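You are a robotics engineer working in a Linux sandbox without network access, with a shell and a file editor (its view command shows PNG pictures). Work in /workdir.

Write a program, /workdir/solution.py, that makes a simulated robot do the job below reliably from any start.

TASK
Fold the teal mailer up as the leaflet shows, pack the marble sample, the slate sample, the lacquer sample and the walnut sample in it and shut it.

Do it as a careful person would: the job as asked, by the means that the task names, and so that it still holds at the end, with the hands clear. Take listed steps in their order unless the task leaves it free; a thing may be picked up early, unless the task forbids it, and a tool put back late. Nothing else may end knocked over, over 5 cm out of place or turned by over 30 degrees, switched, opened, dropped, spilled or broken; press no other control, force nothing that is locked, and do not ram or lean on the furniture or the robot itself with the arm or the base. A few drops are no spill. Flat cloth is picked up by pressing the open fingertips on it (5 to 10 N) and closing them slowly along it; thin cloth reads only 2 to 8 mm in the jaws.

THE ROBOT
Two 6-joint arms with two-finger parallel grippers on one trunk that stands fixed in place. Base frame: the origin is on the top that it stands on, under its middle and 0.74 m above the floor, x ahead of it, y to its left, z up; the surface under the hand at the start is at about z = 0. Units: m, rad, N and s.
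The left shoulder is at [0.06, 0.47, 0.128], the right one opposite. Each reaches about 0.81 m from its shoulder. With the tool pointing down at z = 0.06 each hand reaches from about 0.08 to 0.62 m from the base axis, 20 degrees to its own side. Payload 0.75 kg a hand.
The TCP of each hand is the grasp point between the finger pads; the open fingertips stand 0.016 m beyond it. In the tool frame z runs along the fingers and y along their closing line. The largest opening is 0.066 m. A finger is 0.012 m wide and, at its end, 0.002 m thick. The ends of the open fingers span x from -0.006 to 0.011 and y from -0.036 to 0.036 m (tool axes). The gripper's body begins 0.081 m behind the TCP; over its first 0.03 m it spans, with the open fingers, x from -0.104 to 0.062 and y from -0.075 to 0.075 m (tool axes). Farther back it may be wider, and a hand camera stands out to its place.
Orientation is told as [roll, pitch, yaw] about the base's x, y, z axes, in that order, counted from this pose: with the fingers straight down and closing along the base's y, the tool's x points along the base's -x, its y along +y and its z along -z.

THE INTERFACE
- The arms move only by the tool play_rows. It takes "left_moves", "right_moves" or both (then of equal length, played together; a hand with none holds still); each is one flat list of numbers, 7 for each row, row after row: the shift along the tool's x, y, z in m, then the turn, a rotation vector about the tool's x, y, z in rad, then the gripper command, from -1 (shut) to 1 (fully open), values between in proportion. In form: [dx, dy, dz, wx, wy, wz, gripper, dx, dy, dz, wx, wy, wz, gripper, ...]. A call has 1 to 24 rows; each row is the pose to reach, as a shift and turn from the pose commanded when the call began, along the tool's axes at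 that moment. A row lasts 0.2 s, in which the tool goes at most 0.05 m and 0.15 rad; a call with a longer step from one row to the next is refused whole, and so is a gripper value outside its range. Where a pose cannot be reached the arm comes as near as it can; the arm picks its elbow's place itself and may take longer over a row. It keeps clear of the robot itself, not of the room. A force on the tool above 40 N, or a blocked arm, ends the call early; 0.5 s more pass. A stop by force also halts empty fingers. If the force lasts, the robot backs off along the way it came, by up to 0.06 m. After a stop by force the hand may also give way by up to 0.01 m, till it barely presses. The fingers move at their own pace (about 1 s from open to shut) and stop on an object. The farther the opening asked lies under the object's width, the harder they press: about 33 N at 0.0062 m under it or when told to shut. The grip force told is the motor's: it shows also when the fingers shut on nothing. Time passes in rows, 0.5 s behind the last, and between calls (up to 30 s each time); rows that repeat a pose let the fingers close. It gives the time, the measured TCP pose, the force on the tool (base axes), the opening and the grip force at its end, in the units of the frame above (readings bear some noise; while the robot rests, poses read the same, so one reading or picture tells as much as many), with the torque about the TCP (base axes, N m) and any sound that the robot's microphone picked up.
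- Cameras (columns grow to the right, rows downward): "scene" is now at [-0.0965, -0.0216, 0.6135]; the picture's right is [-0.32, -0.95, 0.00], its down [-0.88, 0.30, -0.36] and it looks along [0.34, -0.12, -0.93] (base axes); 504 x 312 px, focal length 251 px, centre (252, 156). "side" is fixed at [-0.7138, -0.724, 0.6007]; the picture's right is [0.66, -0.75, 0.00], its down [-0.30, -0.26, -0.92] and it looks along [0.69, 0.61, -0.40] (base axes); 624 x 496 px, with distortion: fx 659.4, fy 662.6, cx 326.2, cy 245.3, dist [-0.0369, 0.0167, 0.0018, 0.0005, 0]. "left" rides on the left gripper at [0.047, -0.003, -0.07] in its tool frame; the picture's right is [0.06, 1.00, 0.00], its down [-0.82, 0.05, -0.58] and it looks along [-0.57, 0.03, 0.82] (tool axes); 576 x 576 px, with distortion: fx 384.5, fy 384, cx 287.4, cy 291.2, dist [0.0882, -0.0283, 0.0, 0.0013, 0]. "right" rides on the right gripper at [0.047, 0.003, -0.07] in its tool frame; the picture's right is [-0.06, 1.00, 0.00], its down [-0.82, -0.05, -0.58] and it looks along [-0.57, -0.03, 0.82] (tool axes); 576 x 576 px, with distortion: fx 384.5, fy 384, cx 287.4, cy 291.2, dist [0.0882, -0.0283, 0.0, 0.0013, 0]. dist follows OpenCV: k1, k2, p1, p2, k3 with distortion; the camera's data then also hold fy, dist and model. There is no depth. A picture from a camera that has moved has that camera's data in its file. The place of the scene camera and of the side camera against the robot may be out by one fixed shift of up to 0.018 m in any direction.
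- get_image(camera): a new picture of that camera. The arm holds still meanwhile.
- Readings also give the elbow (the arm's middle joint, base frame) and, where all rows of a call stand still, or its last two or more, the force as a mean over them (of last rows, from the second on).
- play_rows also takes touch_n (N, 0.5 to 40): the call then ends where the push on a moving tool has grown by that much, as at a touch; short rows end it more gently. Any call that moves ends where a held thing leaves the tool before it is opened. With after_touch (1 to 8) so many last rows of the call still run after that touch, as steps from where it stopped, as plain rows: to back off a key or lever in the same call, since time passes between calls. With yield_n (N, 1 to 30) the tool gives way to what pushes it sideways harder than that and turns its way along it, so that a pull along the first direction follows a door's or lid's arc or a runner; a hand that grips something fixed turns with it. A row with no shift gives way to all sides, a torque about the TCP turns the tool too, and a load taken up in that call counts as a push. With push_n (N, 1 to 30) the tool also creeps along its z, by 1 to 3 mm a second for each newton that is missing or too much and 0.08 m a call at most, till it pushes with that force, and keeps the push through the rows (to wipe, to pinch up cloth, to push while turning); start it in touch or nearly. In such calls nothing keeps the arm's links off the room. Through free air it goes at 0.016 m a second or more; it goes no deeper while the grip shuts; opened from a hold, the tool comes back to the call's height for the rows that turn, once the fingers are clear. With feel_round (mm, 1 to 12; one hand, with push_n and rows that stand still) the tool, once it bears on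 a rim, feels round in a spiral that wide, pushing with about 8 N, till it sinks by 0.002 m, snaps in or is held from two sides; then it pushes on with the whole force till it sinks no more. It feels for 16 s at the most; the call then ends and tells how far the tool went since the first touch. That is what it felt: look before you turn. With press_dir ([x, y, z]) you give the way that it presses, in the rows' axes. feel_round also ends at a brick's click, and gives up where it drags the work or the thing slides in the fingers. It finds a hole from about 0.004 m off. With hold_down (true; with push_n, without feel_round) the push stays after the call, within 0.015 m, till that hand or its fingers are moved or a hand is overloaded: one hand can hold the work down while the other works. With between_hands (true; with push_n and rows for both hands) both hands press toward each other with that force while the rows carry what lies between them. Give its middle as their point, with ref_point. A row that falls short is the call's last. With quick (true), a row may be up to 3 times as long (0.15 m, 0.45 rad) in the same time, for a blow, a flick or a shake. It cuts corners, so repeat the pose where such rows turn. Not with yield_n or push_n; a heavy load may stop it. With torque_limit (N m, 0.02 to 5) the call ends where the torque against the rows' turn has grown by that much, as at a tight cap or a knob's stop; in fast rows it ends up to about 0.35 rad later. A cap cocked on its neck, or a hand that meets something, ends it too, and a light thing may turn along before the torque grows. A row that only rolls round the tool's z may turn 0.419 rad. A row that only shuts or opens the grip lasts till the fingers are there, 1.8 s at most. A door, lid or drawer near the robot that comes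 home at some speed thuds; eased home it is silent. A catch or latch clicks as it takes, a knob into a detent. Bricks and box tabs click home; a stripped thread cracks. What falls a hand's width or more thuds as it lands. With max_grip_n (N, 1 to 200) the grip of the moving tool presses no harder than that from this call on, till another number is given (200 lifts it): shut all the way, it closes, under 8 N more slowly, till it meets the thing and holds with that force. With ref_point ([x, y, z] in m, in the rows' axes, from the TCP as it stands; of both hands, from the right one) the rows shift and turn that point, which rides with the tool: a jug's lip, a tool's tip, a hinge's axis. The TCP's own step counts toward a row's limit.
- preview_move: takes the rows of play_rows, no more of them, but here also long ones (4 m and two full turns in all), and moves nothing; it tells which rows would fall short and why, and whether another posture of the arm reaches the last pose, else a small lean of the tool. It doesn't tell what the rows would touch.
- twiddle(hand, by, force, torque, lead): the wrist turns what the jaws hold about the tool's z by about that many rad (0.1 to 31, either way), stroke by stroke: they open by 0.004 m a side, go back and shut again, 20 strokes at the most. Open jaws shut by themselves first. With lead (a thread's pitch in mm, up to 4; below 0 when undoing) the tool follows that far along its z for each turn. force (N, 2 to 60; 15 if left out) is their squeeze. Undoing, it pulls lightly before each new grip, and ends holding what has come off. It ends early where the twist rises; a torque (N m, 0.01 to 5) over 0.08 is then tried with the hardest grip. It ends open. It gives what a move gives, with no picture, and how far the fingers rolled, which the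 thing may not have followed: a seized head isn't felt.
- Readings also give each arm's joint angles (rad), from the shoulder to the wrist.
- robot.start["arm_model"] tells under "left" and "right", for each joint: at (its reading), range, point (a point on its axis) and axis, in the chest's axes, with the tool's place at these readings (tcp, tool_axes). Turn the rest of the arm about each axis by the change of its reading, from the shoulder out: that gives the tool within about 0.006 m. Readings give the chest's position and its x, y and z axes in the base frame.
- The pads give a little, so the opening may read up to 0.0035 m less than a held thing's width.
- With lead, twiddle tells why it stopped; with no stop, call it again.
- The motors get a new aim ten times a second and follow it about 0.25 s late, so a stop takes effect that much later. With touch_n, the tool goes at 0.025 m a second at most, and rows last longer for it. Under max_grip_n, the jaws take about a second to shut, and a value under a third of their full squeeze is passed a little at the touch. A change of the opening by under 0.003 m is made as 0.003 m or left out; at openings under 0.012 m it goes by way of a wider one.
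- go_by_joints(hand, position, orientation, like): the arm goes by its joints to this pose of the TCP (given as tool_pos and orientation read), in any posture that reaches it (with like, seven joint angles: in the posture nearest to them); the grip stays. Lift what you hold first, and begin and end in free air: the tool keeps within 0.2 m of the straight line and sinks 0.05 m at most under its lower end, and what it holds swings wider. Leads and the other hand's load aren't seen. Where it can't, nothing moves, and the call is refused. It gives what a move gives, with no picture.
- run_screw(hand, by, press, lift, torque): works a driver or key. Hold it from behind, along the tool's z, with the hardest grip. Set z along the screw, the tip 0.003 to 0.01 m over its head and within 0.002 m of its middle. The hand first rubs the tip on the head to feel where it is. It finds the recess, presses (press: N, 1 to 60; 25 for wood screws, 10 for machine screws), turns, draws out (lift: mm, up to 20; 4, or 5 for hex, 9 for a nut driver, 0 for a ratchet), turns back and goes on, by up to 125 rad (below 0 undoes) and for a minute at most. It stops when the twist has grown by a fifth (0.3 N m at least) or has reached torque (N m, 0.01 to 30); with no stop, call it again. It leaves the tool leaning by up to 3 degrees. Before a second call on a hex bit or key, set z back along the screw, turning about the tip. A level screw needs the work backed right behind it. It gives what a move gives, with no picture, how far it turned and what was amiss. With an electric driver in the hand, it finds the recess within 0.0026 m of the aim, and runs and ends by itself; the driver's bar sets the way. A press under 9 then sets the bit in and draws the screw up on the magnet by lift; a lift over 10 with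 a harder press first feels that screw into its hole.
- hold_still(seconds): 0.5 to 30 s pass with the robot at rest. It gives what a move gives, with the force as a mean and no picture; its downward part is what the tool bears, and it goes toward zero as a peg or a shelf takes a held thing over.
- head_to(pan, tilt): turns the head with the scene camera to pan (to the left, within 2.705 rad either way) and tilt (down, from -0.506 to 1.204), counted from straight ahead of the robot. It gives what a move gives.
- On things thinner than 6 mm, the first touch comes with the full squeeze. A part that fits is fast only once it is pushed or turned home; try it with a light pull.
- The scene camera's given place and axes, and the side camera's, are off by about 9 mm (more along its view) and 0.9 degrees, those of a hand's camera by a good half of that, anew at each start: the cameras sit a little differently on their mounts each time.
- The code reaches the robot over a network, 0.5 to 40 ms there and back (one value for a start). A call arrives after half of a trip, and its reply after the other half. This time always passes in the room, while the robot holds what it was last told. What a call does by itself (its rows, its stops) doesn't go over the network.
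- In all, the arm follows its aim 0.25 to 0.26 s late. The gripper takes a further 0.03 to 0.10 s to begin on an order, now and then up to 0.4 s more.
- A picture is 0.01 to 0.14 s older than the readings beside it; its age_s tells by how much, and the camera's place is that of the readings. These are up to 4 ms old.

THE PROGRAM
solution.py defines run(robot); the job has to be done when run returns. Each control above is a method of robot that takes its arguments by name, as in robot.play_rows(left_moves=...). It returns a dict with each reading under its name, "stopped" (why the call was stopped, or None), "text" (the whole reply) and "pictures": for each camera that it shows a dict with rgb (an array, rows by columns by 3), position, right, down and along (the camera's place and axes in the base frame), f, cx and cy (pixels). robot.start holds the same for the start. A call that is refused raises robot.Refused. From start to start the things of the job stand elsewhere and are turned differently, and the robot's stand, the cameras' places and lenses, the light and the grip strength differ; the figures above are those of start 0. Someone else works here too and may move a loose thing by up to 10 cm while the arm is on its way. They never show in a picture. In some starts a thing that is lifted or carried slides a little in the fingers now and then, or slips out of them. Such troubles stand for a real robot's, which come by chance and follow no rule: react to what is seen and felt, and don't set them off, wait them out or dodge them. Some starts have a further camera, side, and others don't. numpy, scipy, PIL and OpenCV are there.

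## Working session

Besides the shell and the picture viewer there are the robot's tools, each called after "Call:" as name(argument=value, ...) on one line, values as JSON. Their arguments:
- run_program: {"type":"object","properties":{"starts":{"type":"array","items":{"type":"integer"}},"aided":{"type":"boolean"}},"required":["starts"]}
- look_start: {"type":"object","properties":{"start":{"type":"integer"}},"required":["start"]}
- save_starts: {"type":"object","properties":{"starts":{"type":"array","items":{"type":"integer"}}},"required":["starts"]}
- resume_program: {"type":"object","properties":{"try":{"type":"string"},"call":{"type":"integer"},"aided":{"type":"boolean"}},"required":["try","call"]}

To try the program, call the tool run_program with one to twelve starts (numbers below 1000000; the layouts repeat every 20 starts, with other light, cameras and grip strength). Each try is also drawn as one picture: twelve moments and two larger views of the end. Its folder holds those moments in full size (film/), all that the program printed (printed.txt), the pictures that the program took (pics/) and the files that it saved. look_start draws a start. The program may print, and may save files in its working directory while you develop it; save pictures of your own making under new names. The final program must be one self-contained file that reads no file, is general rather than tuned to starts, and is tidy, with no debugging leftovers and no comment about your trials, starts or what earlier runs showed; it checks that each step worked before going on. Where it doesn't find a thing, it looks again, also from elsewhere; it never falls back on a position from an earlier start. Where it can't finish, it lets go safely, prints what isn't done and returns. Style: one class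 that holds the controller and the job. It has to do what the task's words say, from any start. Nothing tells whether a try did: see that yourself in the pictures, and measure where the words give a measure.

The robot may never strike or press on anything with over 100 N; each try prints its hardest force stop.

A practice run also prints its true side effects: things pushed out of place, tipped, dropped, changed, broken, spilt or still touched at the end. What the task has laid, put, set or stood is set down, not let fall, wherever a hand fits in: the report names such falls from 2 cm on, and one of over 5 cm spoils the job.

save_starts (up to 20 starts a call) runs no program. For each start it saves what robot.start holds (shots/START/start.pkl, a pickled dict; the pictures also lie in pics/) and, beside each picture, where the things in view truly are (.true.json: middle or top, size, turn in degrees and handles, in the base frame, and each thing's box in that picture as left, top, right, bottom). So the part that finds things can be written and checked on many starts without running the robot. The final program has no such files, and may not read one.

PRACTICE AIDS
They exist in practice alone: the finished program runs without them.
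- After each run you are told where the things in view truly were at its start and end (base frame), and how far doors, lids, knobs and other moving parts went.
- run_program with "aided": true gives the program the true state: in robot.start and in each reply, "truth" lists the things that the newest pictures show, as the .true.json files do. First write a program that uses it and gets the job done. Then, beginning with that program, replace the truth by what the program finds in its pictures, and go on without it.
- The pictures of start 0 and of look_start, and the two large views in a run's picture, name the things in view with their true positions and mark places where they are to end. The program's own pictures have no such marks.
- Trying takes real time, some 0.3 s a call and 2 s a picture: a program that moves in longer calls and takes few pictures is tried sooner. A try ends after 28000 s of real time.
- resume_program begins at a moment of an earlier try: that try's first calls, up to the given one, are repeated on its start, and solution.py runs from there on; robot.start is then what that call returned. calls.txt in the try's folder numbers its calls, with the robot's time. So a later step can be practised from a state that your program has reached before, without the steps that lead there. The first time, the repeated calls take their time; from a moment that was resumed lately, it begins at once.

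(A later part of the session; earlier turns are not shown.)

```bash
cd /workdir/src; cat d_job.py
```

```text
    # ------------------------------------------------------------------ common moves

    @staticmethod
    def require(condition, trouble):
        if not condition:
            raise RuntimeError(trouble)

    def panel(self, name, angle=None):
        """A panel's transform in the mailer frame, as it stands or at another angle."""
        return unfold(np.eye(4), self.angle if angle is None else {**self.angle, name: angle})[name]

    def approach(self, h, target, opening, above=FREE, behind=0.):
        """Travel to a stand-off from a pose in the mailer frame, and look from there until the mailer stays put."""
        def standoff():
            return self.box @ shift(above) @ target() @ shift(-behind * Z)

        self.holds[h] = None
        for _ in range(3):
            self.travel(h, standoff(), opening)
            self.look(h)
            if norm(gap(self.arm[h].goal, standoff())[:3]) < .02:
                return self.box @ target()
        raise RuntimeError('the mailer does not stay where it is seen')

    def park(self, h):
        self.holds[h] = None
        self.travel(h, attitude(array([.3, .44 * SIDE[h], .2]), 0, 0, -90), self.arm[h].opening)

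    def press_on(self, h, spot, way, force, opening=0., above=.04 * Z):
        """Hold the mailer down with the fingertips."""
        goal = self.approach(h, lambda: touching(mm(*spot), Z, *way, opening), opening, above)
        self.bear(h, goal, force)
        self.holds[h] = 'pressing'

    def lift_off(self, h):
        self.move_by(h, .045 * Z)
        self.holds[h] = None

    def slide(self, target, forces, rounds=4):
        """Drag the mailer with the hands that press on it; one hand can only shift it, two can also turn it."""
        before = {h: -self.arm[h].load[2] for h in forces}
        for _ in range(rounds):
            if len(forces) == 1:
                target = pose(self.box[:3, :3], target[:3, 3])
            way = gap(self.box, target)
            if norm(way[:2]) < .008 and abs(way[5]) < .05:
                break
            end, paths = blend(self.box, target, 1.2), {}
            count = 2 + int(max(norm(way[:3]) / .012, abs(way[5]) / .05))
            for h, force in forces.items():
                start = shift(gap(self.arm[h].goal, self.where(h))[:3] * (1, 1, 0)) @ self.arm[h].goal
                spot = at(inverse(self.box) @ start, TIP)
                pulls = [at(blend(self.box, end, (k + 1) / count), spot) - at(self.box, spot) for k in range(count)]
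                load = force * (.6 * pulls[-1] / max(norm(pulls[-1]), .01) - Z)
                paths[h] = [(shift(pull) @ start, None, load) for pull in pulls]
                paths[h].append((paths[h][-1][0], None, -force * Z))
            self.play(**paths)
            self.expect_box(target, .004 + .15 * norm(way[:2]) + .03 * abs(way[5]))
            self.look()
        for h in forces:
            self.lean_on(h, before[h])

    def grip_front_wall(self, h):
        """Take the upright front wall from above: a hold that also carries and turns the mailer."""
        if self.holds[h] == 'front wall':
            return
        v, tilt = (50, 12) if h == 'left' else (-42, 28)
        goal = self.approach(h, lambda: attitude(mm(-61.3, v, 33), tilt, -90 * SIDE[h], 90 * SIDE[h]), .05, .06 * Z)
        self.reach(h, goal)
        self.jaws(h, 0)
        self.expect('front wall', 90, 3)
        self.look()
        self.holds[h] = 'front wall'

    def carry(self, h, target, force):
        """Move the mailer by its front wall, then press it down."""
        way = gap(self.box, target)
        if norm(way[:2]) > .006 or abs(way[5]) > .04:
            self.reach(h, target @ inverse(self.box) @ self.where(h), load=-Z, step=.015)
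            self.expect_box(target, .005)
            self.look()
        self.lean_on(h, force)

    def pry(self, h, name, edge, way, push, top, deepest):
        """Lift a flat flap by the friction of one fingertip on its cut edge, so that it stays a little raised."""
        panel, edge = PANELS[name], mm(*edge, 0)
        inward = panel.inward
        radius = (panel.hinge - edge) @ inward

        def finger_at(point):
            return attitude(point, *way, -(JAW / 2 + .001) * np.cos(rad(way[2])))

        start = self.approach(h, lambda: finger_at(edge - .012 * inward), JAW, .035 * Z)
        edge[2], axes = self.bear(h, start, 5), self.box[:3, :3]
        for depth in mm(*range(-7, deepest + 1, 2)):
            down = 0 if self.felt(h) > 22 else 3
            self.go(h, self.box @ finger_at(edge + depth * inward), load=axes @ (push * inward - down * Z), step=.005)
            self.dwelt(h, 'slid')  # dev
            if self.felt(h) > 27 and depth > -.004:
                break
        edge, rows = edge + depth * inward, []
        for angle in rad(np.arange(0, top + 1, 2)):
            out, up = Z * np.sin(angle) - inward * np.cos(angle), Z * np.cos(angle) + inward * np.sin(angle)
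            load = axes @ (push * (.2 * min(1, 3 * angle) * up - out))
            rows.append((self.box @ finger_at(edge + (inward + out) * radius), None, load))
        self.play(**{h: rows})
        self.move_by(h, -.025 * inward)
        self.expect(name, .33 * top, 10)
        self.look(h)

    def pushing(self, name, angle, rest, behind=0.):
        """Row for shut fingertips that hold a flap at an angle from its outer face, against its spring."""
        panel, frame = PANELS[name], self.panel(name, angle)
        u, v, *way = ramp(angle, PUSHES[name])
        point = at(frame, mm(u, v, -behind))
        point[2] = max(point[2], .006)
        bend = np.clip(angle - rest, 0, max(0, .42 * angle + 5))
        force = CREASE * panel.length * rad(bend) / abs((panel.hinge - mm(u, v, 0)) @ panel.inward)
        return self.box @ touching(point, -frame[:3, 2], *way), None, self.box[:3, :3] @ frame[:3, 2] * force

    def overbend(self, h, name, start, top, back):
        """Push a flap far past its place and dwell there, so that the crease sets; then ease it back."""
        rest, set_ = self.angle[name], .63 * top - 4.5
        count = 2 + int((top - start) / 6)
        self.play(**{h: [self.pushing(name, angle, rest) for angle in np.linspace(start, top, count)]})
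        for _ in range(2):
            self.insist(h)
            self.wait(4.5)
        self.dwelt(h, name)  # dev
        self.play(**{h: [self.pushing(name, angle, set_) for angle in np.linspace(top, set_ + back, 8)]})
        self.expect(name, set_, 8)

    def sweep(self, h, name, top):
        """Fold in an ear or a wing that stands upright."""
        def behind_flap():
            return inverse(self.box) @ self.pushing(name, self.angle[name], 90, 12 if 'ear' in name else 16)[0]

        goal = self.approach(h, behind_flap, 0, behind=.06)
        self.reach(h, goal @ shift(-.03 * Z))
        self.go(h, goal, step=.012)
        self.play(**{h: [self.pushing(name, self.angle[name], 90, 6)]})
        self.overbend(h, name, self.angle[name], top, 24)
        self.draw_back(h, .075, step=.008)
        if self.holds[OTHER[h]] == 'front wall':
            self.expect('back wall', self.angle['back wall'], 5)
        self.look(h)

    # ------------------------------------------------------------------ finding the mailer

    def find_mailer(self):
        for pan in (.1, .5, -.3, .1):
            self.note(self.robot.head_to(pan=pan, tilt=1.2))
            view = self.snap('scene')
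            self.expect_box(place(.15, .1, 0), .1)
            x, y, yaw = self.search(view, (.25, .35, np.pi))
            self.expect_box(place(x, y, deg(yaw)), .02)
            self.absorb([view], .001)
            if self.agreement['scene'] > .6:
                return
        raise RuntimeError('the mailer is not to be seen')

    def viewpoint(self, target, distance, way):
        """Tool pose from which the hand's camera looks at a point."""
        return attitude(target, *way) @ shift(TIP - mm(47, 0, -70) - distance * array([-.57, 0, .82]))

    def calibrate(self, h, count=7):
        """Look at the blank from unlike postures, which shows the joints' offsets and how the camera sits."""
        room, found = self.clearance(h, .04), []
        for _ in range(400):
            u, v, distance, *way = self.chance.uniform((-.06, -.1, .22, 0, -75, -180), (.2, .16, .3, 60, 75, 180))
            way[1] -= 90 * SIDE[h]
            goal = self.viewpoint(at(self.box, (u, v * SIDE[h], 0)), distance, way)
            q, miss = self.posture(h, goal)
            camera_low = at(goal, mm(47, 0, -70))[2] < .16
            if miss < .001 and room(q, JAW) > .035 and abs(q[3]) < 1.5 and abs(q[5]) < 2.6 and not camera_low:
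                found.append((goal, q * (3, 2, 2, 1, 1.5, .7)))
            if len(found) == 30:
                break
        self.require(len(found) >= count, 'no room to look at the mailer')
        chosen = [max(found, key=lambda one: one[0][2, 3])]
        while len(chosen) < count:
            chosen.append(max(found, key=lambda one: min(norm(one[1] - other[1]) for other in chosen)))
        for goal, _ in chosen:
            self.travel(h, goal, JAW)
            self.go(h, goal)
            self.look(h, drift=.0002)
        self.park(h)

    # ------------------------------------------------------------------ back and front wall

    def press_floor(self):
        self.press_on('left', (-15, -10, 3), (42, -10 - deg(self.state[PLACE][2]), -90), 10, .06)

    def lay_straight(self):
        """Bring the blank to where the right hand gets at its back ear; the left hand stays on it."""
        target = place(.08, .2, 0)
        self.press_floor()
        for _ in range(3):
            askew = deg(self.state[PLACE][2])
            if abs(askew) < 5:
                break
            self.press_on('right', (185, -100, 3), (42, 68 - askew, -90), 8)
            self.slide(target, {'left': 6, 'right': 9}, 1)
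            self.lift_off('right')
        self.slide(target, {'left': 8})
        self.lean_on('left', 13)

    @staticmethod
    def ear_grip(wall, ear, slant_, finger=0.):
        """The right hand's hold on the right back ear, in the mailer frame."""
        frame = unfold(np.eye(4), {'back wall': wall, 'right back ear': ear})['right back ear']
        along = array([-np.sin(rad(slant_)), np.cos(rad(slant_)), 0])
        return frame @ tool(mm(104, -113, 1.5), along, Z, TIP + Y * finger)

    def take_back_ear(self):
        for depth in (-1, 1, 3):
            if self.angle['right back ear'] < 12:
                self.pry('right', 'right back ear', (92, -151), (49, 112, 0), 5, 52, depth)
        self.require(self.angle['right back ear'] >= 12, 'the back ear does not lift')
        lower = JAW / 2 + .002
        self.reach('right', self.box @ attitude(mm(104, -170, 4), 47, 112, 0, .001 - lower), opening=JAW)
        self.go('right', self.box @ attitude(mm(104, -122, 4), 47, 112, 0, .001 - lower), step=.008)
        self.go('right', self.box @ self.ear_grip(0, 52, 15, -lower), step=.008)
        shares = (.85, .7, .55, .4, .25, .1, 0, 0, 0)
        self.play(right=[(self.box @ self.ear_grip(0, 52, 15, -share * lower), share * JAW, None) for share in shares])

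    def swing_back_wall(self, first, last, rest, way, end=None):
        """Turn the back wall by its ear; with an end pose, both hands also drag the mailer there."""
        start, target = self.box, self.box if end is None else end
        holder, drag = inverse(start) @ self.arm['left'].goal, gap(start, target)[:3]
        paths, count = {h: [] for h in HANDS}, 3 + int(max(abs(last - first) / 5, norm(drag) / .01))
        for share in np.linspace(0, 1, count):
            angle, box = first + (last - first) * share, blend(start, target, share)
            axes, pull = (box @ self.panel('back wall', angle))[:3, :3], drag / max(norm(drag), .02) * (share < 1)
            bend = np.clip(angle - rest, 0, .43 * angle + 6) * np.interp(angle, (125, 150), (1, 1.3))
            push = CREASE * PANELS['back wall'].length * rad(bend) / .052 * (axes @ (-.5, 0, 1))
            paths['left'].append((box @ holder, None, 7 * (.6 * pull - Z)))
            paths['right'].append((box @ self.ear_grip(angle, *ramp(angle, way)), None, push + 2 * pull))
        self.play(**({'right': paths['right']} if end is None else paths))
        self.expect('back wall', last, 7)
        self.expect('right back ear', ramp(last, way)[0], 7)

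    def raise_back_wall(self):
        rest = self.angle['back wall']
        if rest > 78:
            return
        if rest < 25:
            self.lay_straight()
            self.take_back_ear()
        else:
            def ear():
                return self.ear_grip(self.angle['back wall'], self.angle['right back ear'], ramp(rest, EAR_RISING)[1])

            self.press_floor()
            self.reach('right', self.approach('right', ear, .04, behind=.05))
            self.jaws('right', 0)
        self.swing_back_wall(rest, 90, rest, EAR_RISING)
        self.look()
        self.require(self.angle['back wall'] > 65, 'the back wall does not come up with its ear')
        self.swing_back_wall(90, 52, 50, EAR_FOLDING)
        target = place(.205, .205, 0)
        self.swing_back_wall(52, 52, 50, EAR_FOLDING, target)
        self.expect_box(target, .008)
        self.look()
        self.lift_off('left')
        self.press_on('left', (-108, -50, 3), (44, 0, 180), 12)
        self.swing_back_wall(52, 156, 50, EAR_FOLDING)
        self.wait(9)
        self.dwelt('right', 'back wall')  # dev
        self.swing_back_wall(156, 92, 95, [(90, -15, 40), (157, -41, 42)])
        self.expect('left back ear', -16, 8)
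        self.look()
        # The ear has been bent backwards; bend it forwards again.
        self.play(right=[(self.box @ self.ear_grip(90, ear, 38), None, FREE) for ear in range(-10, 60, 8)])
        self.wait(4)
        self.play(right=[(self.box @ self.ear_grip(90, ear, 38), None, FREE) for ear in (46, 38, 30)])
        self.let_go('right', .03, .05)
        self.move_by('right', -.05 * Y, opening=0)
        self.expect('back wall', 86, 5)
        self.expect('right back ear', 19, 8)
        self.look('right')
        self.require(self.angle['back wall'] > 72, 'the back wall does not stay up')

    def raise_front_wall(self):
        name, target = 'front wall', place(.25, .21, 0)
        if self.angle[name] > 76:
            return
        if self.angle[name] < 45 and norm(gap(self.box, target)[:2]) > .02:
            if self.holds['left'] != 'pressing':
                self.press_floor()
            self.slide(target, {'left': 8})
        self.press_on('right', (5, -112, 3), (42, 85, 0), 22, above=mm(0, -40, 40))
        if self.holds['left'] == 'pressing':
            self.lift_off('left')
        for depth in (1, 3, 5):
            if self.angle[name] < 7:
                self.pry('left', name, (-123, -72), (54, -6, 180), 9, 50, depth)
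        self.require(self.angle[name] >= 7, 'the front wall does not lift')
        start = max(5, self.angle[name] - 20)
        before = shift(self.box[:3, :3] @ mm(-22, 0, 0)) @ self.pushing(name, start, 90)[0]
        if norm(gap(self.arm['left'].goal, before)[:3]) > .12:
            self.travel('left', shift(.03 * Z) @ before)
        self.reach('left', before, opening=0)
        self.overbend('left', name, start, 145, -8)
        self.move_by('left', mm(-30, 0, 50))
        for side in HANDS:
            self.expect(f'{side} front ear', -15, 8)
        self.look('left')
        self.require(self.angle['front wall'] > 72, 'the front wall does not stay up')

    # ------------------------------------------------------------------ ears and side walls

    def hold_for(self, h, target):
        """Let the other hand hold the mailer, at a place where this hand can work on its own side."""
        other = OTHER[h]
        if self.holds[other] == 'pressing':
            self.lift_off(other)
        if self.holds[h] == 'front wall':
            self.let_go(h, .04, .07)
            self.park(h)
        self.grip_front_wall(other)
        if self.holds[h] == 'pressing':
            self.move_by(h, mm(0, 30 * SIDE[h], 40))
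            self.holds[h] = None
        self.carry(other, target, 15 if other == 'left' else 18)

    def fold_ears(self, h):
        self.hold_for(h, place(.255, .208, 0) if h == 'right' else place(.25, .085, -1))
        for name, top in ((f'{h} back ear', 150), (f'{h} front ear', 143)):
            for attempt in range(2):
                if self.angle[name] < 80:
                    self.sweep(h, name, top + 6 * attempt)
            self.require(self.angle[name] > 70, f'the {name} does not stay in')

    def straighten_back_wall(self, h):
        """Push the back wall upright by a lid wing, so that its ear lies flat under the side wall."""
        name, sign = f'{h} lid wing', SIDE[h]

        def behind(wall):
            frame = unfold(np.eye(4), {**self.angle, 'back wall': wall})[name]
            return touching(at(frame, mm(185, sign * 120, -3)), -frame[:3, 2], 62, -sign * 78, 180)

        self.go(h, self.approach(h, lambda: behind(self.angle['back wall'] - 7), 0, mm(0, sign * 55, 0)), learn=False)
        self.go(h, self.box @ behind(94), step=.015, repeat=3)
        self.go(h, self.box @ behind(78), step=.008)
        self.move_by(h, mm(0, sign * 40, 0))
        self.expect('back wall', 86, 4)
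        self.look(h)

    def rolling(self, h, outer, top, inner, reach, tilt, forward, opening, inward, down):
        """Row for a finger that pushes on a side wall, given the angles of its three folds."""
        sign, total = SIDE[h], outer + top + inner

        def way(angle):
            return array([0, sign * np.cos(rad(angle)), np.sin(rad(angle))])

        hinge, normal = mm(-10 - (tilt - 2) / 5.3, sign * 98.3, 1.5), way(total + 90)
        point = hinge + (63 * way(outer) + 6.8 * way(outer + top) + reach * way(total) - 1.5 * normal) / 1000
        point -= normal * (58 - reach) / 1000 * np.tan(rad(max(0, 110 - tilt - total)))
        along = slant(tilt, -90 * sign) * np.cos(rad(forward)) + X * np.sin(rad(forward))
        closing, opening = slant(tilt + 90, -90 * sign), opening / 1000
        if outer == 90 and tilt < 54:
            opening = min(opening, ((hinge - point)[1] * sign + .002) / abs(closing[1]))
        goal = self.box @ tool(point, along, -sign * closing, TIP - sign * Y * opening / 2)
        return goal, opening, self.box[:3, :3] @ (0, -sign * inward, -down)

    def roll(self, h, table):
        for a, b in zip(table, table[1:]):
            self.play(**{h: [self.rolling(h, *knot) for knot in np.linspace(a, b, 7)[1:]]})
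            self.dwelt(h, str(b[:3]))  # dev

    def expect_side(self, h, angles, spread):
        for name, angle in zip(('outer wall', 'wall top', 'inner wall'), angles):
            self.expect(f'{h} {name}', angle, spread)

    def start_side(self, h):
        """Get under the flat side wall and crease it upward, so that it stays half raised."""
        sign, inner = SIDE[h], f'{h} inner wall'
        if self.angle[inner] < 12:
            self.hold_for(h, place(.255, .212, 0) if h == 'right' else place(.25, .09, -10))
            for depth in (-1, 1, 3):
                if self.angle[inner] < 12:
                    self.pry(h, inner, (-22, sign * 228), (49, -90 * sign, 90 + 90 * sign), 5, 64, depth)
            self.require(self.angle[inner] >= 12, f'the {inner} does not lift')
            self.move_by(h, mm(-20, sign * 10, 0))
        self.hold_for(h, ROLLING_PLACE[h])
        if self.angle['back wall'] < 81:
            self.straighten_back_wall(h)
        under = self.approach(h, lambda: attitude(mm(-20, sign * 212, 8), 40, -90 * sign, 90 + 90 * sign), 0,
                              mm(0, sign * 25, 35))
        self.reach(h, shift(self.box[:3, :3] @ mm(0, sign * 25, 0)) @ under)
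        self.go(h, under, step=.008)
        self.roll(h, SIDE_RISING)
        self.wait(3)
        self.go(h, self.rolling(h, 15, 0, 26, 42, 45, 0, 0, 0, 0)[0], load=FREE, step=.02)
        self.expect_side(h, (36, 0, 26), 8)
        self.look(h)
        self.require(self.angle[f'{h} outer wall'] > 20, f'the {h} wall does not come up')

    def roll_side(self, h):
        """Push the side wall upright and its top over the ears."""
        sign, outer = SIDE[h], f'{h} outer wall'

        def shoving(angle):
            point = at(self.panel(outer, angle), mm(-20, sign * 147, -2))
            return attitude(point, 55, -90 * sign, 90 + 90 * sign, sign * .017)

        if self.angle[f'{h} wall top'] + self.angle[f'{h} inner wall'] > 75:
            # The wall has been rolled before and curls away from the upper finger, so the lower one raises it.
            first = self.angle[outer] - 10
            self.reach(h, self.approach(h, lambda: shoving(first), .034, behind=.05))
            self.play(**{h: [(self.box @ shoving(angle), None, FREE) for angle in np.linspace(first, 90, 12)]})
            self.roll(h, SIDE_CORNER[4:])
        else:
            first, opening, _ = self.rolling(h, *SIDE_CORNER[0])
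            outside = shift(self.box[:3, :3] @ mm(0, sign * 10, 0)) @ first
            if norm(gap(self.arm[h].goal, outside)[3:]) > .3:
                self.travel(h, outside, opening)
            self.go(h, outside, opening)
            self.reach(h, first)
            self.roll(h, SIDE_CORNER)
        self.wait(8)
        self.expect_side(h, (90, 90, 36), 5)
        self.look()

    def pinch_side(self, h):
        """Pinch the inner wall against the outer one, rocking so that its tabs clear the floor and drop into it."""
        upright = self.rolling(h, *SIDE_UPRIGHT)[0]

        def rocked(angle, rise):
            return shift(Z * rise / 1000) @ turn(self.box[:3, 0], -SIDE[h] * rad(angle), at(upright, TIP)) @ upright

        for _ in range(4):
            self.reach(h, self.arm[h].goal, learn=False)
            self.dwelt(h, 'trimmed')  # dev
            self.play(**{h: [(rocked(angle, angle / 5), 0, Z * angle / 5)
                             for angle in (0, 0, 2, 5, 8, 11, 14, 16, 16)]})
            self.dwelt(h, 'pinched')  # dev
            self.play(**{h: [(rocked(angle, 0), 0, FREE) for angle in (11, 6, 2, 2)]})
            self.dwelt(h, 'level')  # dev
            if self.clicks < 2 and self.width(h) < .0094:
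                # A light grip that slides down drags the inner wall with it.
                self.play(**{h: [(rocked(0, -down), .0065, -Z * down) for down in (0, 0, 2, 4, 6, 8, 10, 10)]})
                self.dwelt(h, 'dragged')  # dev
            if self.clicks >= 2:
                break
            self.go(h, self.arm[h].goal, self.width(h) + .006, FREE, repeat=1, learn=False)
            self.go(h, upright, learn=False)
        self.go(h, upright, .04, FREE, repeat=2, learn=False)
        self.draw_back(h, .06)

    def fold_side(self, h):
        outer = f'{h} outer wall'
        if self.angle[outer] < 20:
            self.start_side(h)
        if self.clicks < 2:
            self.hold_for(h, ROLLING_PLACE[h])
            if self.angle[outer] < 80:
                self.roll_side(h)
                self.roll(h, SIDE_PINCH)
            else:
                astride = inverse(self.box) @ self.rolling(h, *SIDE_UPRIGHT)[0]
                self.reach(h, self.approach(h, lambda: astride, .04, behind=.06))
            self.pinch_side(h)
        if self.clicks < 2:
            self.expect_side(h, (72, 70, 80), 18)
            self.look(h)
            self.require(self.angle[outer] > 80, f'the {h} wall springs open again')
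            self.expect_side(h, (90, 78, 101), 2)
            self.press_on(h, (-20, SIDE[h] * 95, 65), (18, -90 * SIDE[h], 90 * SIDE[h]), 18)
            self.lift_off(h)
        self.require(self.clicks >= 2, f'the tabs of the {h} wall have not clicked')
        for name, angle in SIDE_LATCHED.items():
            self.lock(f'{h} {name}', angle)
        self.look(h)
        self.clicks = 0
```

```bash
cd /workdir/src; cat a2_tables.py c_eyes.py
```

```text
# Back wall angle -> angle of the gripped ear, slant of the fingers in the ear's plane.
EAR_RISING = [(0, 52, 15), (15, 46, 20), (30, 34, 26), (45, 16, 33), (60, 0, 37), (75, -12, 40), (90, -20, 42)]
EAR_FOLDING = [(50, 3, 35), (90, -20, 42), (141, -26, 46), (158, -41, 42)]

# Flap angle -> spot that is pushed (u, v in the flat blank) and the hand's tilt, heading and roll.
PUSHES = {
    'front wall': [(100, -113, -72, 45, -6, 180), (146, -113, -72, 32, -6, 180), (160, -113, -72, 28, -6, 180)],
    'right back ear': [(19, 79.5, -145, 34, 76, 144), (65, 79.5, -138, 34, 56, 150), (148, 79.5, -138, 31, 50, 115)],
    'right front ear': [(-16, -79.5, -145, 30, 49, -128), (65, -79.5, -135, 30, 63, -106),
                        (140, -79.5, -135, 35, 98, -85)],
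    'left back ear': [(-16, 79.5, 145, 53, -92, -23), (65, 79.5, 138, 47, -90, -1), (148, 79.5, 138, 48, -75, -4)],
    'left front ear': [(-16, -79.5, 145, 20, -72, 102), (65, -79.5, 135, 21, -90, 91), (140, -79.5, 135, 38, -92, 90)],
    'left lid wing': [(0, 190, 133, 70, -96, 86), (70, 190, 130, 71, -95, 86), (145, 190, 128, 70, -90, 86)],
    'right lid wing': [(0, 190, -133, 72, 98, 96), (70, 190, -130, 72, 96, 93), (145, 190, -128, 73, 89, 92)]}

ROLLING_PLACE = {'left': place(.25, .09, -10), 'right': place(.27, .19, 0)}

# Angles of outer wall, wall top and inner wall; the finger's reach along the inner wall; the hand's tilt and
# forward lean; its opening; its push inward and downward.
SIDE_RISING = [(0, 0, 36, 46, 44, 0, 0, 0, 0), (0, 6, 42, 46, 45, 0, 0, 1, 0), (20, 11, 50, 44, 45, 0, 0, 1.5, 0),
               (50, 12, 52, 42, 45, 0, 0, 2, 1), (70, 12, 52, 42, 45, 0, 0, 2, 1)]
SIDE_CORNER = [(22, 0, 26, 2, 48, 0, 10, 0, 0), (45, 2, 26, 2, 52, 0, 22, 1, 0), (70, 4, 28, 1.5, 55, 0, 24, 2, 0),
               (90, 10, 30, 1, 55, 0, 24, 4, 2), (90, 45, 35, 2, 55, 0, 24, 8, 9), (90, 70, 35, 4, 55, 0, 24, 6, 16),
               (90, 90, 35, 7, 55, 0, 29, 6, 20), (90, 90, 35, 13, 55, 0, 37, 6, 20)]
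SIDE_PINCH = [SIDE_CORNER[-1], (90, 89, 37, 12, 40, 9, 66, 5, 5), (90, 88, 42, 20, 16, 20, 66, 4, 3),
              (90, 88, 50, 42, 4, 26, 66, 3, 1), (90, 90, 68, 35, 0, 26, 66, 1, 0)]
SIDE_UPRIGHT = (90, 90, 90, 32, 0, 26, 66, 0, 0)
SIDE_LATCHED = {'outer wall': 90, 'wall top': 82, 'inner wall': 98, 'back ear': 90, 'front ear': 90}

# Angles of lid and tuck flap; the hand's tilt; the finger's reach along the flap; its push backward and downward.
LID_CLOSING = [(0, 112, 0, 42, 0, 5), (25, 113, 0, 42, 1, 4), (46, 115, 13, 40, 2, 4), (56, 116, 20, 39, 3, 4),
               (61, 116, 23, 38, 3, 4), (67, 112, 26, 37, 2, 4)]

BLOCK = mm(40, 50, 16)
BLOCK_SIDES = np.repeat([1, 1j, -1, -1j], 4)
BLOCK_RIM = array([complex(*BLOCK[:2] / 2 * (spot.real, spot.imag))
                   for spot in BLOCK_SIDES * (1 + 1j * np.tile([-.75, -.25, .25, .75], 4))])
FLOOR_SPOTS = np.mgrid[-34:56:4, -80:81:4, 19:20].reshape(3, -1).T / 1000

# Each sample's brightness, red over blue and red over green, against the wood round it.
SAMPLES = {'marble': (.25, -.52, -.19), 'slate': (-.2, -.6, -.22), 'lacquer': (-.6, -.45, -.12),
           'walnut': (-.5, .18, .22)}

    # ------------------------------------------------------------------ seeing

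    def picture(self, camera):
        return self.robot.get_image(camera=camera)['pictures'][camera]

    def snap(self, camera):
        """Take a picture, undistort it and find its teal edges."""
        shot = self.picture(camera)
        f, centre = shot['f'], array([shot['cx'], shot['cy']])
        lens = array([[f, 0, centre[0]], [0, shot.get('fy', f), centre[1]], [0, 0, 1]])
        ideal = array([[f, 0, centre[0]], [0, f, centre[1]], [0, 0, 1]])
        rgb = cv2.undistort(np.float32(shot['rgb']), lens, array(shot.get('dist', [0.] * 5)), None, ideal)
        axes = Rotation.from_matrix(np.c_[shot['right'], shot['down'], shot['along']]).as_matrix()
        view = SimpleNamespace(camera=camera, f=f, centre=centre, mount=pose(axes, shot['position']), q=None,
                               rgb=cv2.GaussianBlur(rgb, (0, 0), .5 if camera == 'scene' else 1.))
        if camera in HANDS:
            view.q, view.mount = self.motors(camera), inverse(self.reading(camera)) @ view.mount
        view.clear = self.clear_of_robot(view)
        pixels, outward = teal_edges(view.rgb)
        keep = sample(view.clear, pixels) > .5
        view.edges = cKDTree(np.r_[np.c_[pixels, 25 * outward][keep], [[1e4, 0, 25, 0]]])
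        view.teal = np.where(tealness(view.rgb) > .3, 1, -1. * (view.rgb.max(2) > 100)).astype(np.float32)
        return view

    def camera_pose(self, view, state):
        error = state[MOUNT[view.camera]]
        mount = view.mount @ pose(spin(error[3:]), error[:3])
        return mount if view.q is None else self.forward(view.camera, view.q + state[OFFSET[view.camera]]) @ mount

    def clear_of_robot(self, view):
        """Mask of the pixels that neither a hand nor a forearm covers."""
        clear, camera = np.float32(view.rgb.max(2) > 0), self.camera_pose(view, self.state)
        clear = cv2.erode(clear, np.ones((7, 7)), borderValue=0)
        for h in HANDS:
            if h == view.camera:
                for side in (1, -1):
                    corners = [(x, side * (self.width(h) * 500 + y), z) for x, y, z in
                               ((-4, -1, 18), (12, -1, 18), (-26, 26, -46), (30, 26, -46), (30, 0, -46))]
                    pixels = project(view, camera, at(self.where(h), mm(*corners)))[0].clip(-3000, 3000)
                    cv2.fillConvexPoly(clear, cv2.convexHull(np.int32(np.r_[pixels, pixels + (side * 200, 600)])), 0)
                continue
            centres, radii = self.body(h, self.motors(h) + self.offset(h), self.width(h))
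            for pixel, depth, radius in zip(*project(view, camera, centres), radii):
                if depth > radius:
                    cv2.circle(clear, np.int32(pixel).tolist(), int(.85 * view.f * radius / depth), 0, -1)
        return clear

    @staticmethod
    def shape(state):
        """The mailer's pose and hinge angles in a state."""
        x, y, yaw = state[PLACE]
        return place(x, y, deg(yaw)), dict(zip(HINGES, deg(state[FOLDS])))

    @staticmethod
    def rim_in(view, camera, frames, chosen):
        """Where rim points show: their place, the way across the edge, and the width of cut card seen there."""
        panel = frames[RIM.panel[chosen]]
        point = (panel[:, :3, :3] @ RIM.point[chosen, :, None])[..., 0] + panel[:, :3, 3]
        outward = (panel[:, :3, :3] @ RIM.outward[chosen, :, None])[..., 0]
        ray = unit(point - camera[:3, 3])
        face = -panel[:, :3, 2] * np.sign(dot(ray, panel[:, :3, 2]))[:, None]
        across = unit(np.cross(ray, np.cross(face, outward)) + 1e-9)
        point = point + CARD / 2 * np.where(RIM.cut[chosen, None], face, across)
        pixels, depth = project(view, camera, point)
        return point, across, pixels, depth, -dot(ray, outward) * RIM.cut[chosen] * CARD * view.f / depth

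    def visible(self, view, camera, frames):
        """The rim points at which this view should show a teal edge."""
        point, across, pixels, depth, cut_width = self.rim_in(view, camera, frames, slice(None))
        shown = np.nonzero((sample(view.clear, pixels) > .5) & (depth > .03))[0]
        point, depth, own, eye = point[shown], depth[shown], RIM.panel[shown], camera[:3, 3]
        hidden = first_hit(frames, eye, point, own) < 1 - .002 / depth
        behind = first_hit(frames, eye, point + across[shown] * (.003 + 2 * depth / view.f)[:, None], own)
        return shown[~hidden & ((behind == np.inf) | (cut_width[shown] > .7) & (behind > 1 + .004 / depth))]

    def compare(self, view, state, frames, chosen):
        """Distances of rim points from the nearest like edges, and how the state would change them, in metres."""
        camera = self.camera_pose(view, state)
        point, across, pixels, depth, _ = self.rim_in(view, camera, frames, chosen)
        step = project(view, camera, point + 1e-4 * across)[0] - pixels
        sideways = np.cross(across, point - camera[:3, 3])
        along = unit(project(view, camera, point + 1e-4 * unit(sideways))[0] - pixels)
        normal = unit(step - along * dot(step, along)[:, None])
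        scale = 1e-4 / dot(step, normal)
        nearest = view.edges.data[view.edges.query(np.c_[pixels, 25 * normal])[1]]
        error = dot(nearest[:, :2] - pixels, normal) * scale
        apart = np.maximum(abs(error), (norm(nearest[:, :2] - pixels, axis=1) - 2) * scale)
        apart[dot(nearest[:, 2:], normal) < 21] = 1
        effect, change = np.c_[across, np.cross(point, across)], np.zeros((len(point), len(state)))
        change[:, PLACE] = np.c_[across[:, :2], effect @ twists(frames[:1, :3, 3], [Z])[0]]
        hinges = array([(at(frame, panel.hinge), frame[:3, :3] @ panel.axis)
                        for frame, panel in zip(frames, PANELS.values())])[1:]
        change[:, FOLDS] = effect @ twists(hinges[:, 0], hinges[:, 1]).T * RIM.moved_by[chosen]
        axes = camera[:3, :3].T
        change[:, MOUNT[view.camera]] = -np.c_[across @ axes.T, effect @ twists(camera[:3, 3], axes).T]
        if view.q is not None:
            change[:, OFFSET[view.camera]] = -effect @ twists(*self.chain(view.camera, view.q)[1:]).T
        return SimpleNamespace(error=error, apart=apart, change=change, noise=np.hypot(.0005, .45 * scale),
                               known=abs(sample(view.teal, pixels + 4 * normal)))

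    def fit(self, views, state, reach):
        """Fit the model to the views from a first guess, matching edges ever more strictly."""
        certainty = np.linalg.inv(self.doubt)
        for round_, share in enumerate(reach * array([1, .8, .55, .35, .2, .1, .05, .02, 0, 0])):
            frames = array(list(unfold(*self.shape(state)).values()))
            if round_ % 4 == 0:
                chosen = [self.visible(view, self.camera_pose(view, state), frames) for view in views]
            information, pull, score, agreement = certainty.copy(), certainty @ (self.state - state), 0, {}
            for view, points in zip(views, chosen):
                seen, trust = self.compare(view, state, frames, points), .12 if view.q is None else .3
                variance = seen.noise ** 2 + share ** 2 * dot(seen.change @ self.doubt, seen.change)
                weight = trust / variance * np.exp(-seen.apart ** 2 / (8 * variance))
                # Each picture may also be a little off as a whole.
                wobble = seen.change[:, MOUNT[view.camera]] * ([.0005] * 3 + [.002] * 3)
                spare = np.linalg.solve(np.eye(6) + wobble.T * weight @ wobble, wobble.T * weight)
                weighed = seen.change.T * weight - seen.change.T * weight @ wobble @ spare
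                information += weighed @ seen.change
                pull += weighed @ seen.error
                matched = np.exp(-(seen.apart / (2 * seen.noise)) ** 2)
                score += trust * (matched - .3 * np.maximum(seen.known, matched)).sum() * 2
                agreement[view.camera] = (matched.sum() + 1) / (np.maximum(seen.known, matched).sum() + 2)
            state = state + np.linalg.solve(information, pull)
        score -= (state - self.state) @ certainty @ (state - self.state) / 2
        return SimpleNamespace(state=state, information=information, score=score, agreement=agreement)

    def search(self, view, spread):
        """Find the mailer, in its present shape, as the pose that best covers the teal in the scene picture."""
        camera, frames = self.camera_pose(view, self.state), array(list(unfold(self.box, self.angle).values()))
        point, across = self.rim_in(view, camera, frames, slice(None))[:2]
        outline = first_hit(frames, camera[:3, 3], point + .008 * across, RIM.panel) == np.inf
        inside = at(inverse(self.box), point - .008 * across)[::4]
        outside = at(inverse(self.box), point + .008 * across)[outline][::2]
        teal, best = cv2.GaussianBlur(view.teal, (0, 0), 2), self.state[None, PLACE]

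        def cover(poses, points):
            flat = (points[:, 0] + 1j * points[:, 1]) * np.exp(1j * poses[:, 2:]) + poses[:, :1] + 1j * poses[:, 1:2]
            placed = np.dstack([flat.real, flat.imag, np.broadcast_to(points[:, 2], flat.shape)])
            return sample(teal, project(view, camera, placed)[0]).mean(1)

        for share in (1, .3, .15, .07, .03):
            poses = np.r_[best, np.resize(best, (3000, 3)) + self.chance.uniform(-1, 1, (3000, 3)) * spread * share]
            best = poses[np.argsort(.6 * cover(poses, outside) - cover(poses, inside))[:20]]
        return best[0]

    def suppose(self, index, value, spread):
        self.state[index] = value
        self.doubt[index, :] = self.doubt[:, index] = 0
        self.doubt[index, index] = spread ** 2

    def expect(self, name, angle, spread):
        """Tell the tracker roughly where a flap that has been worked on now stands."""
        self.suppose(FOLDS.start + HINGES.index(name), rad(angle), rad(spread))
        self.angle[name] = angle

    def lock(self, name, angle):
        """Tell the tracker that a flap can move no more."""
        self.expect(name, angle, 1)
        self.locked.add(name)

    def expect_box(self, box, spread):
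        for index, value in enumerate(gap(np.eye(4), box)[[0, 1, 5]]):
            self.suppose(PLACE.start + index, value, spread * (1, 1, 7)[index])
        self.box = box

    def look(self, *hands, drift=.003):
        """Update the mailer's pose and shape, and the arms' calibration, from the scene and these hands' cameras."""
        self.absorb([self.snap(camera) for camera in ('scene', *hands)], drift)

    def absorb(self, views, drift):
        growth = np.zeros(len(self.state))
        growth[PLACE] = (drift * array([1, 1, 7])) ** 2
        growth[FOLDS] = [(drift * (12 if abs(self.angle[name]) > 4 else 3)) ** 2 * (name not in self.locked)
                         for name in HINGES]
        for view in views:
            if view.q is not None:
                arm = self.arm[view.camera]
                growth[OFFSET[view.camera]] = (abs(view.q - arm.seen_at) + .05) * mm(1, 1, 1.5, 3, 3, 3) ** 2
                arm.seen_at = view.q
        self.doubt += np.diag(growth)
        fits = [self.fit(views, self.state, 1)]
        loose = np.diag(self.doubt)[FOLDS].max() > rad(6) ** 2
        if loose or min(fits[0].agreement.values()) < .55:
            guesses = self.chance.multivariate_normal(self.state, self.doubt, 10)
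            fits += [self.fit(views, guess, .6) for guess in guesses]
        best = max(fits, key=lambda one: one.score)
        if best.agreement.get('scene', 1) < .45:
            kept = self.state.copy(), self.doubt.copy()
            x, y, yaw = self.search(views[0], (.15, .15, .8))
            self.expect_box(place(x, y, deg(yaw)), .008)
            moved = self.fit(views, self.state, 1)
            best = moved if moved.score > best.score + 3 else best
            self.state, self.doubt = kept
        self.fitted(views, best)  # dev
        self.state, self.doubt, self.agreement = best.state, np.linalg.inv(best.information), best.agreement
        self.doubt = (self.doubt + self.doubt.T) / 2
        self.box, self.angle = self.shape(self.state)
        for h in HANDS:
            self.arm[h].goal = self.forward(h, self.arm[h].q + self.offset(h))
```

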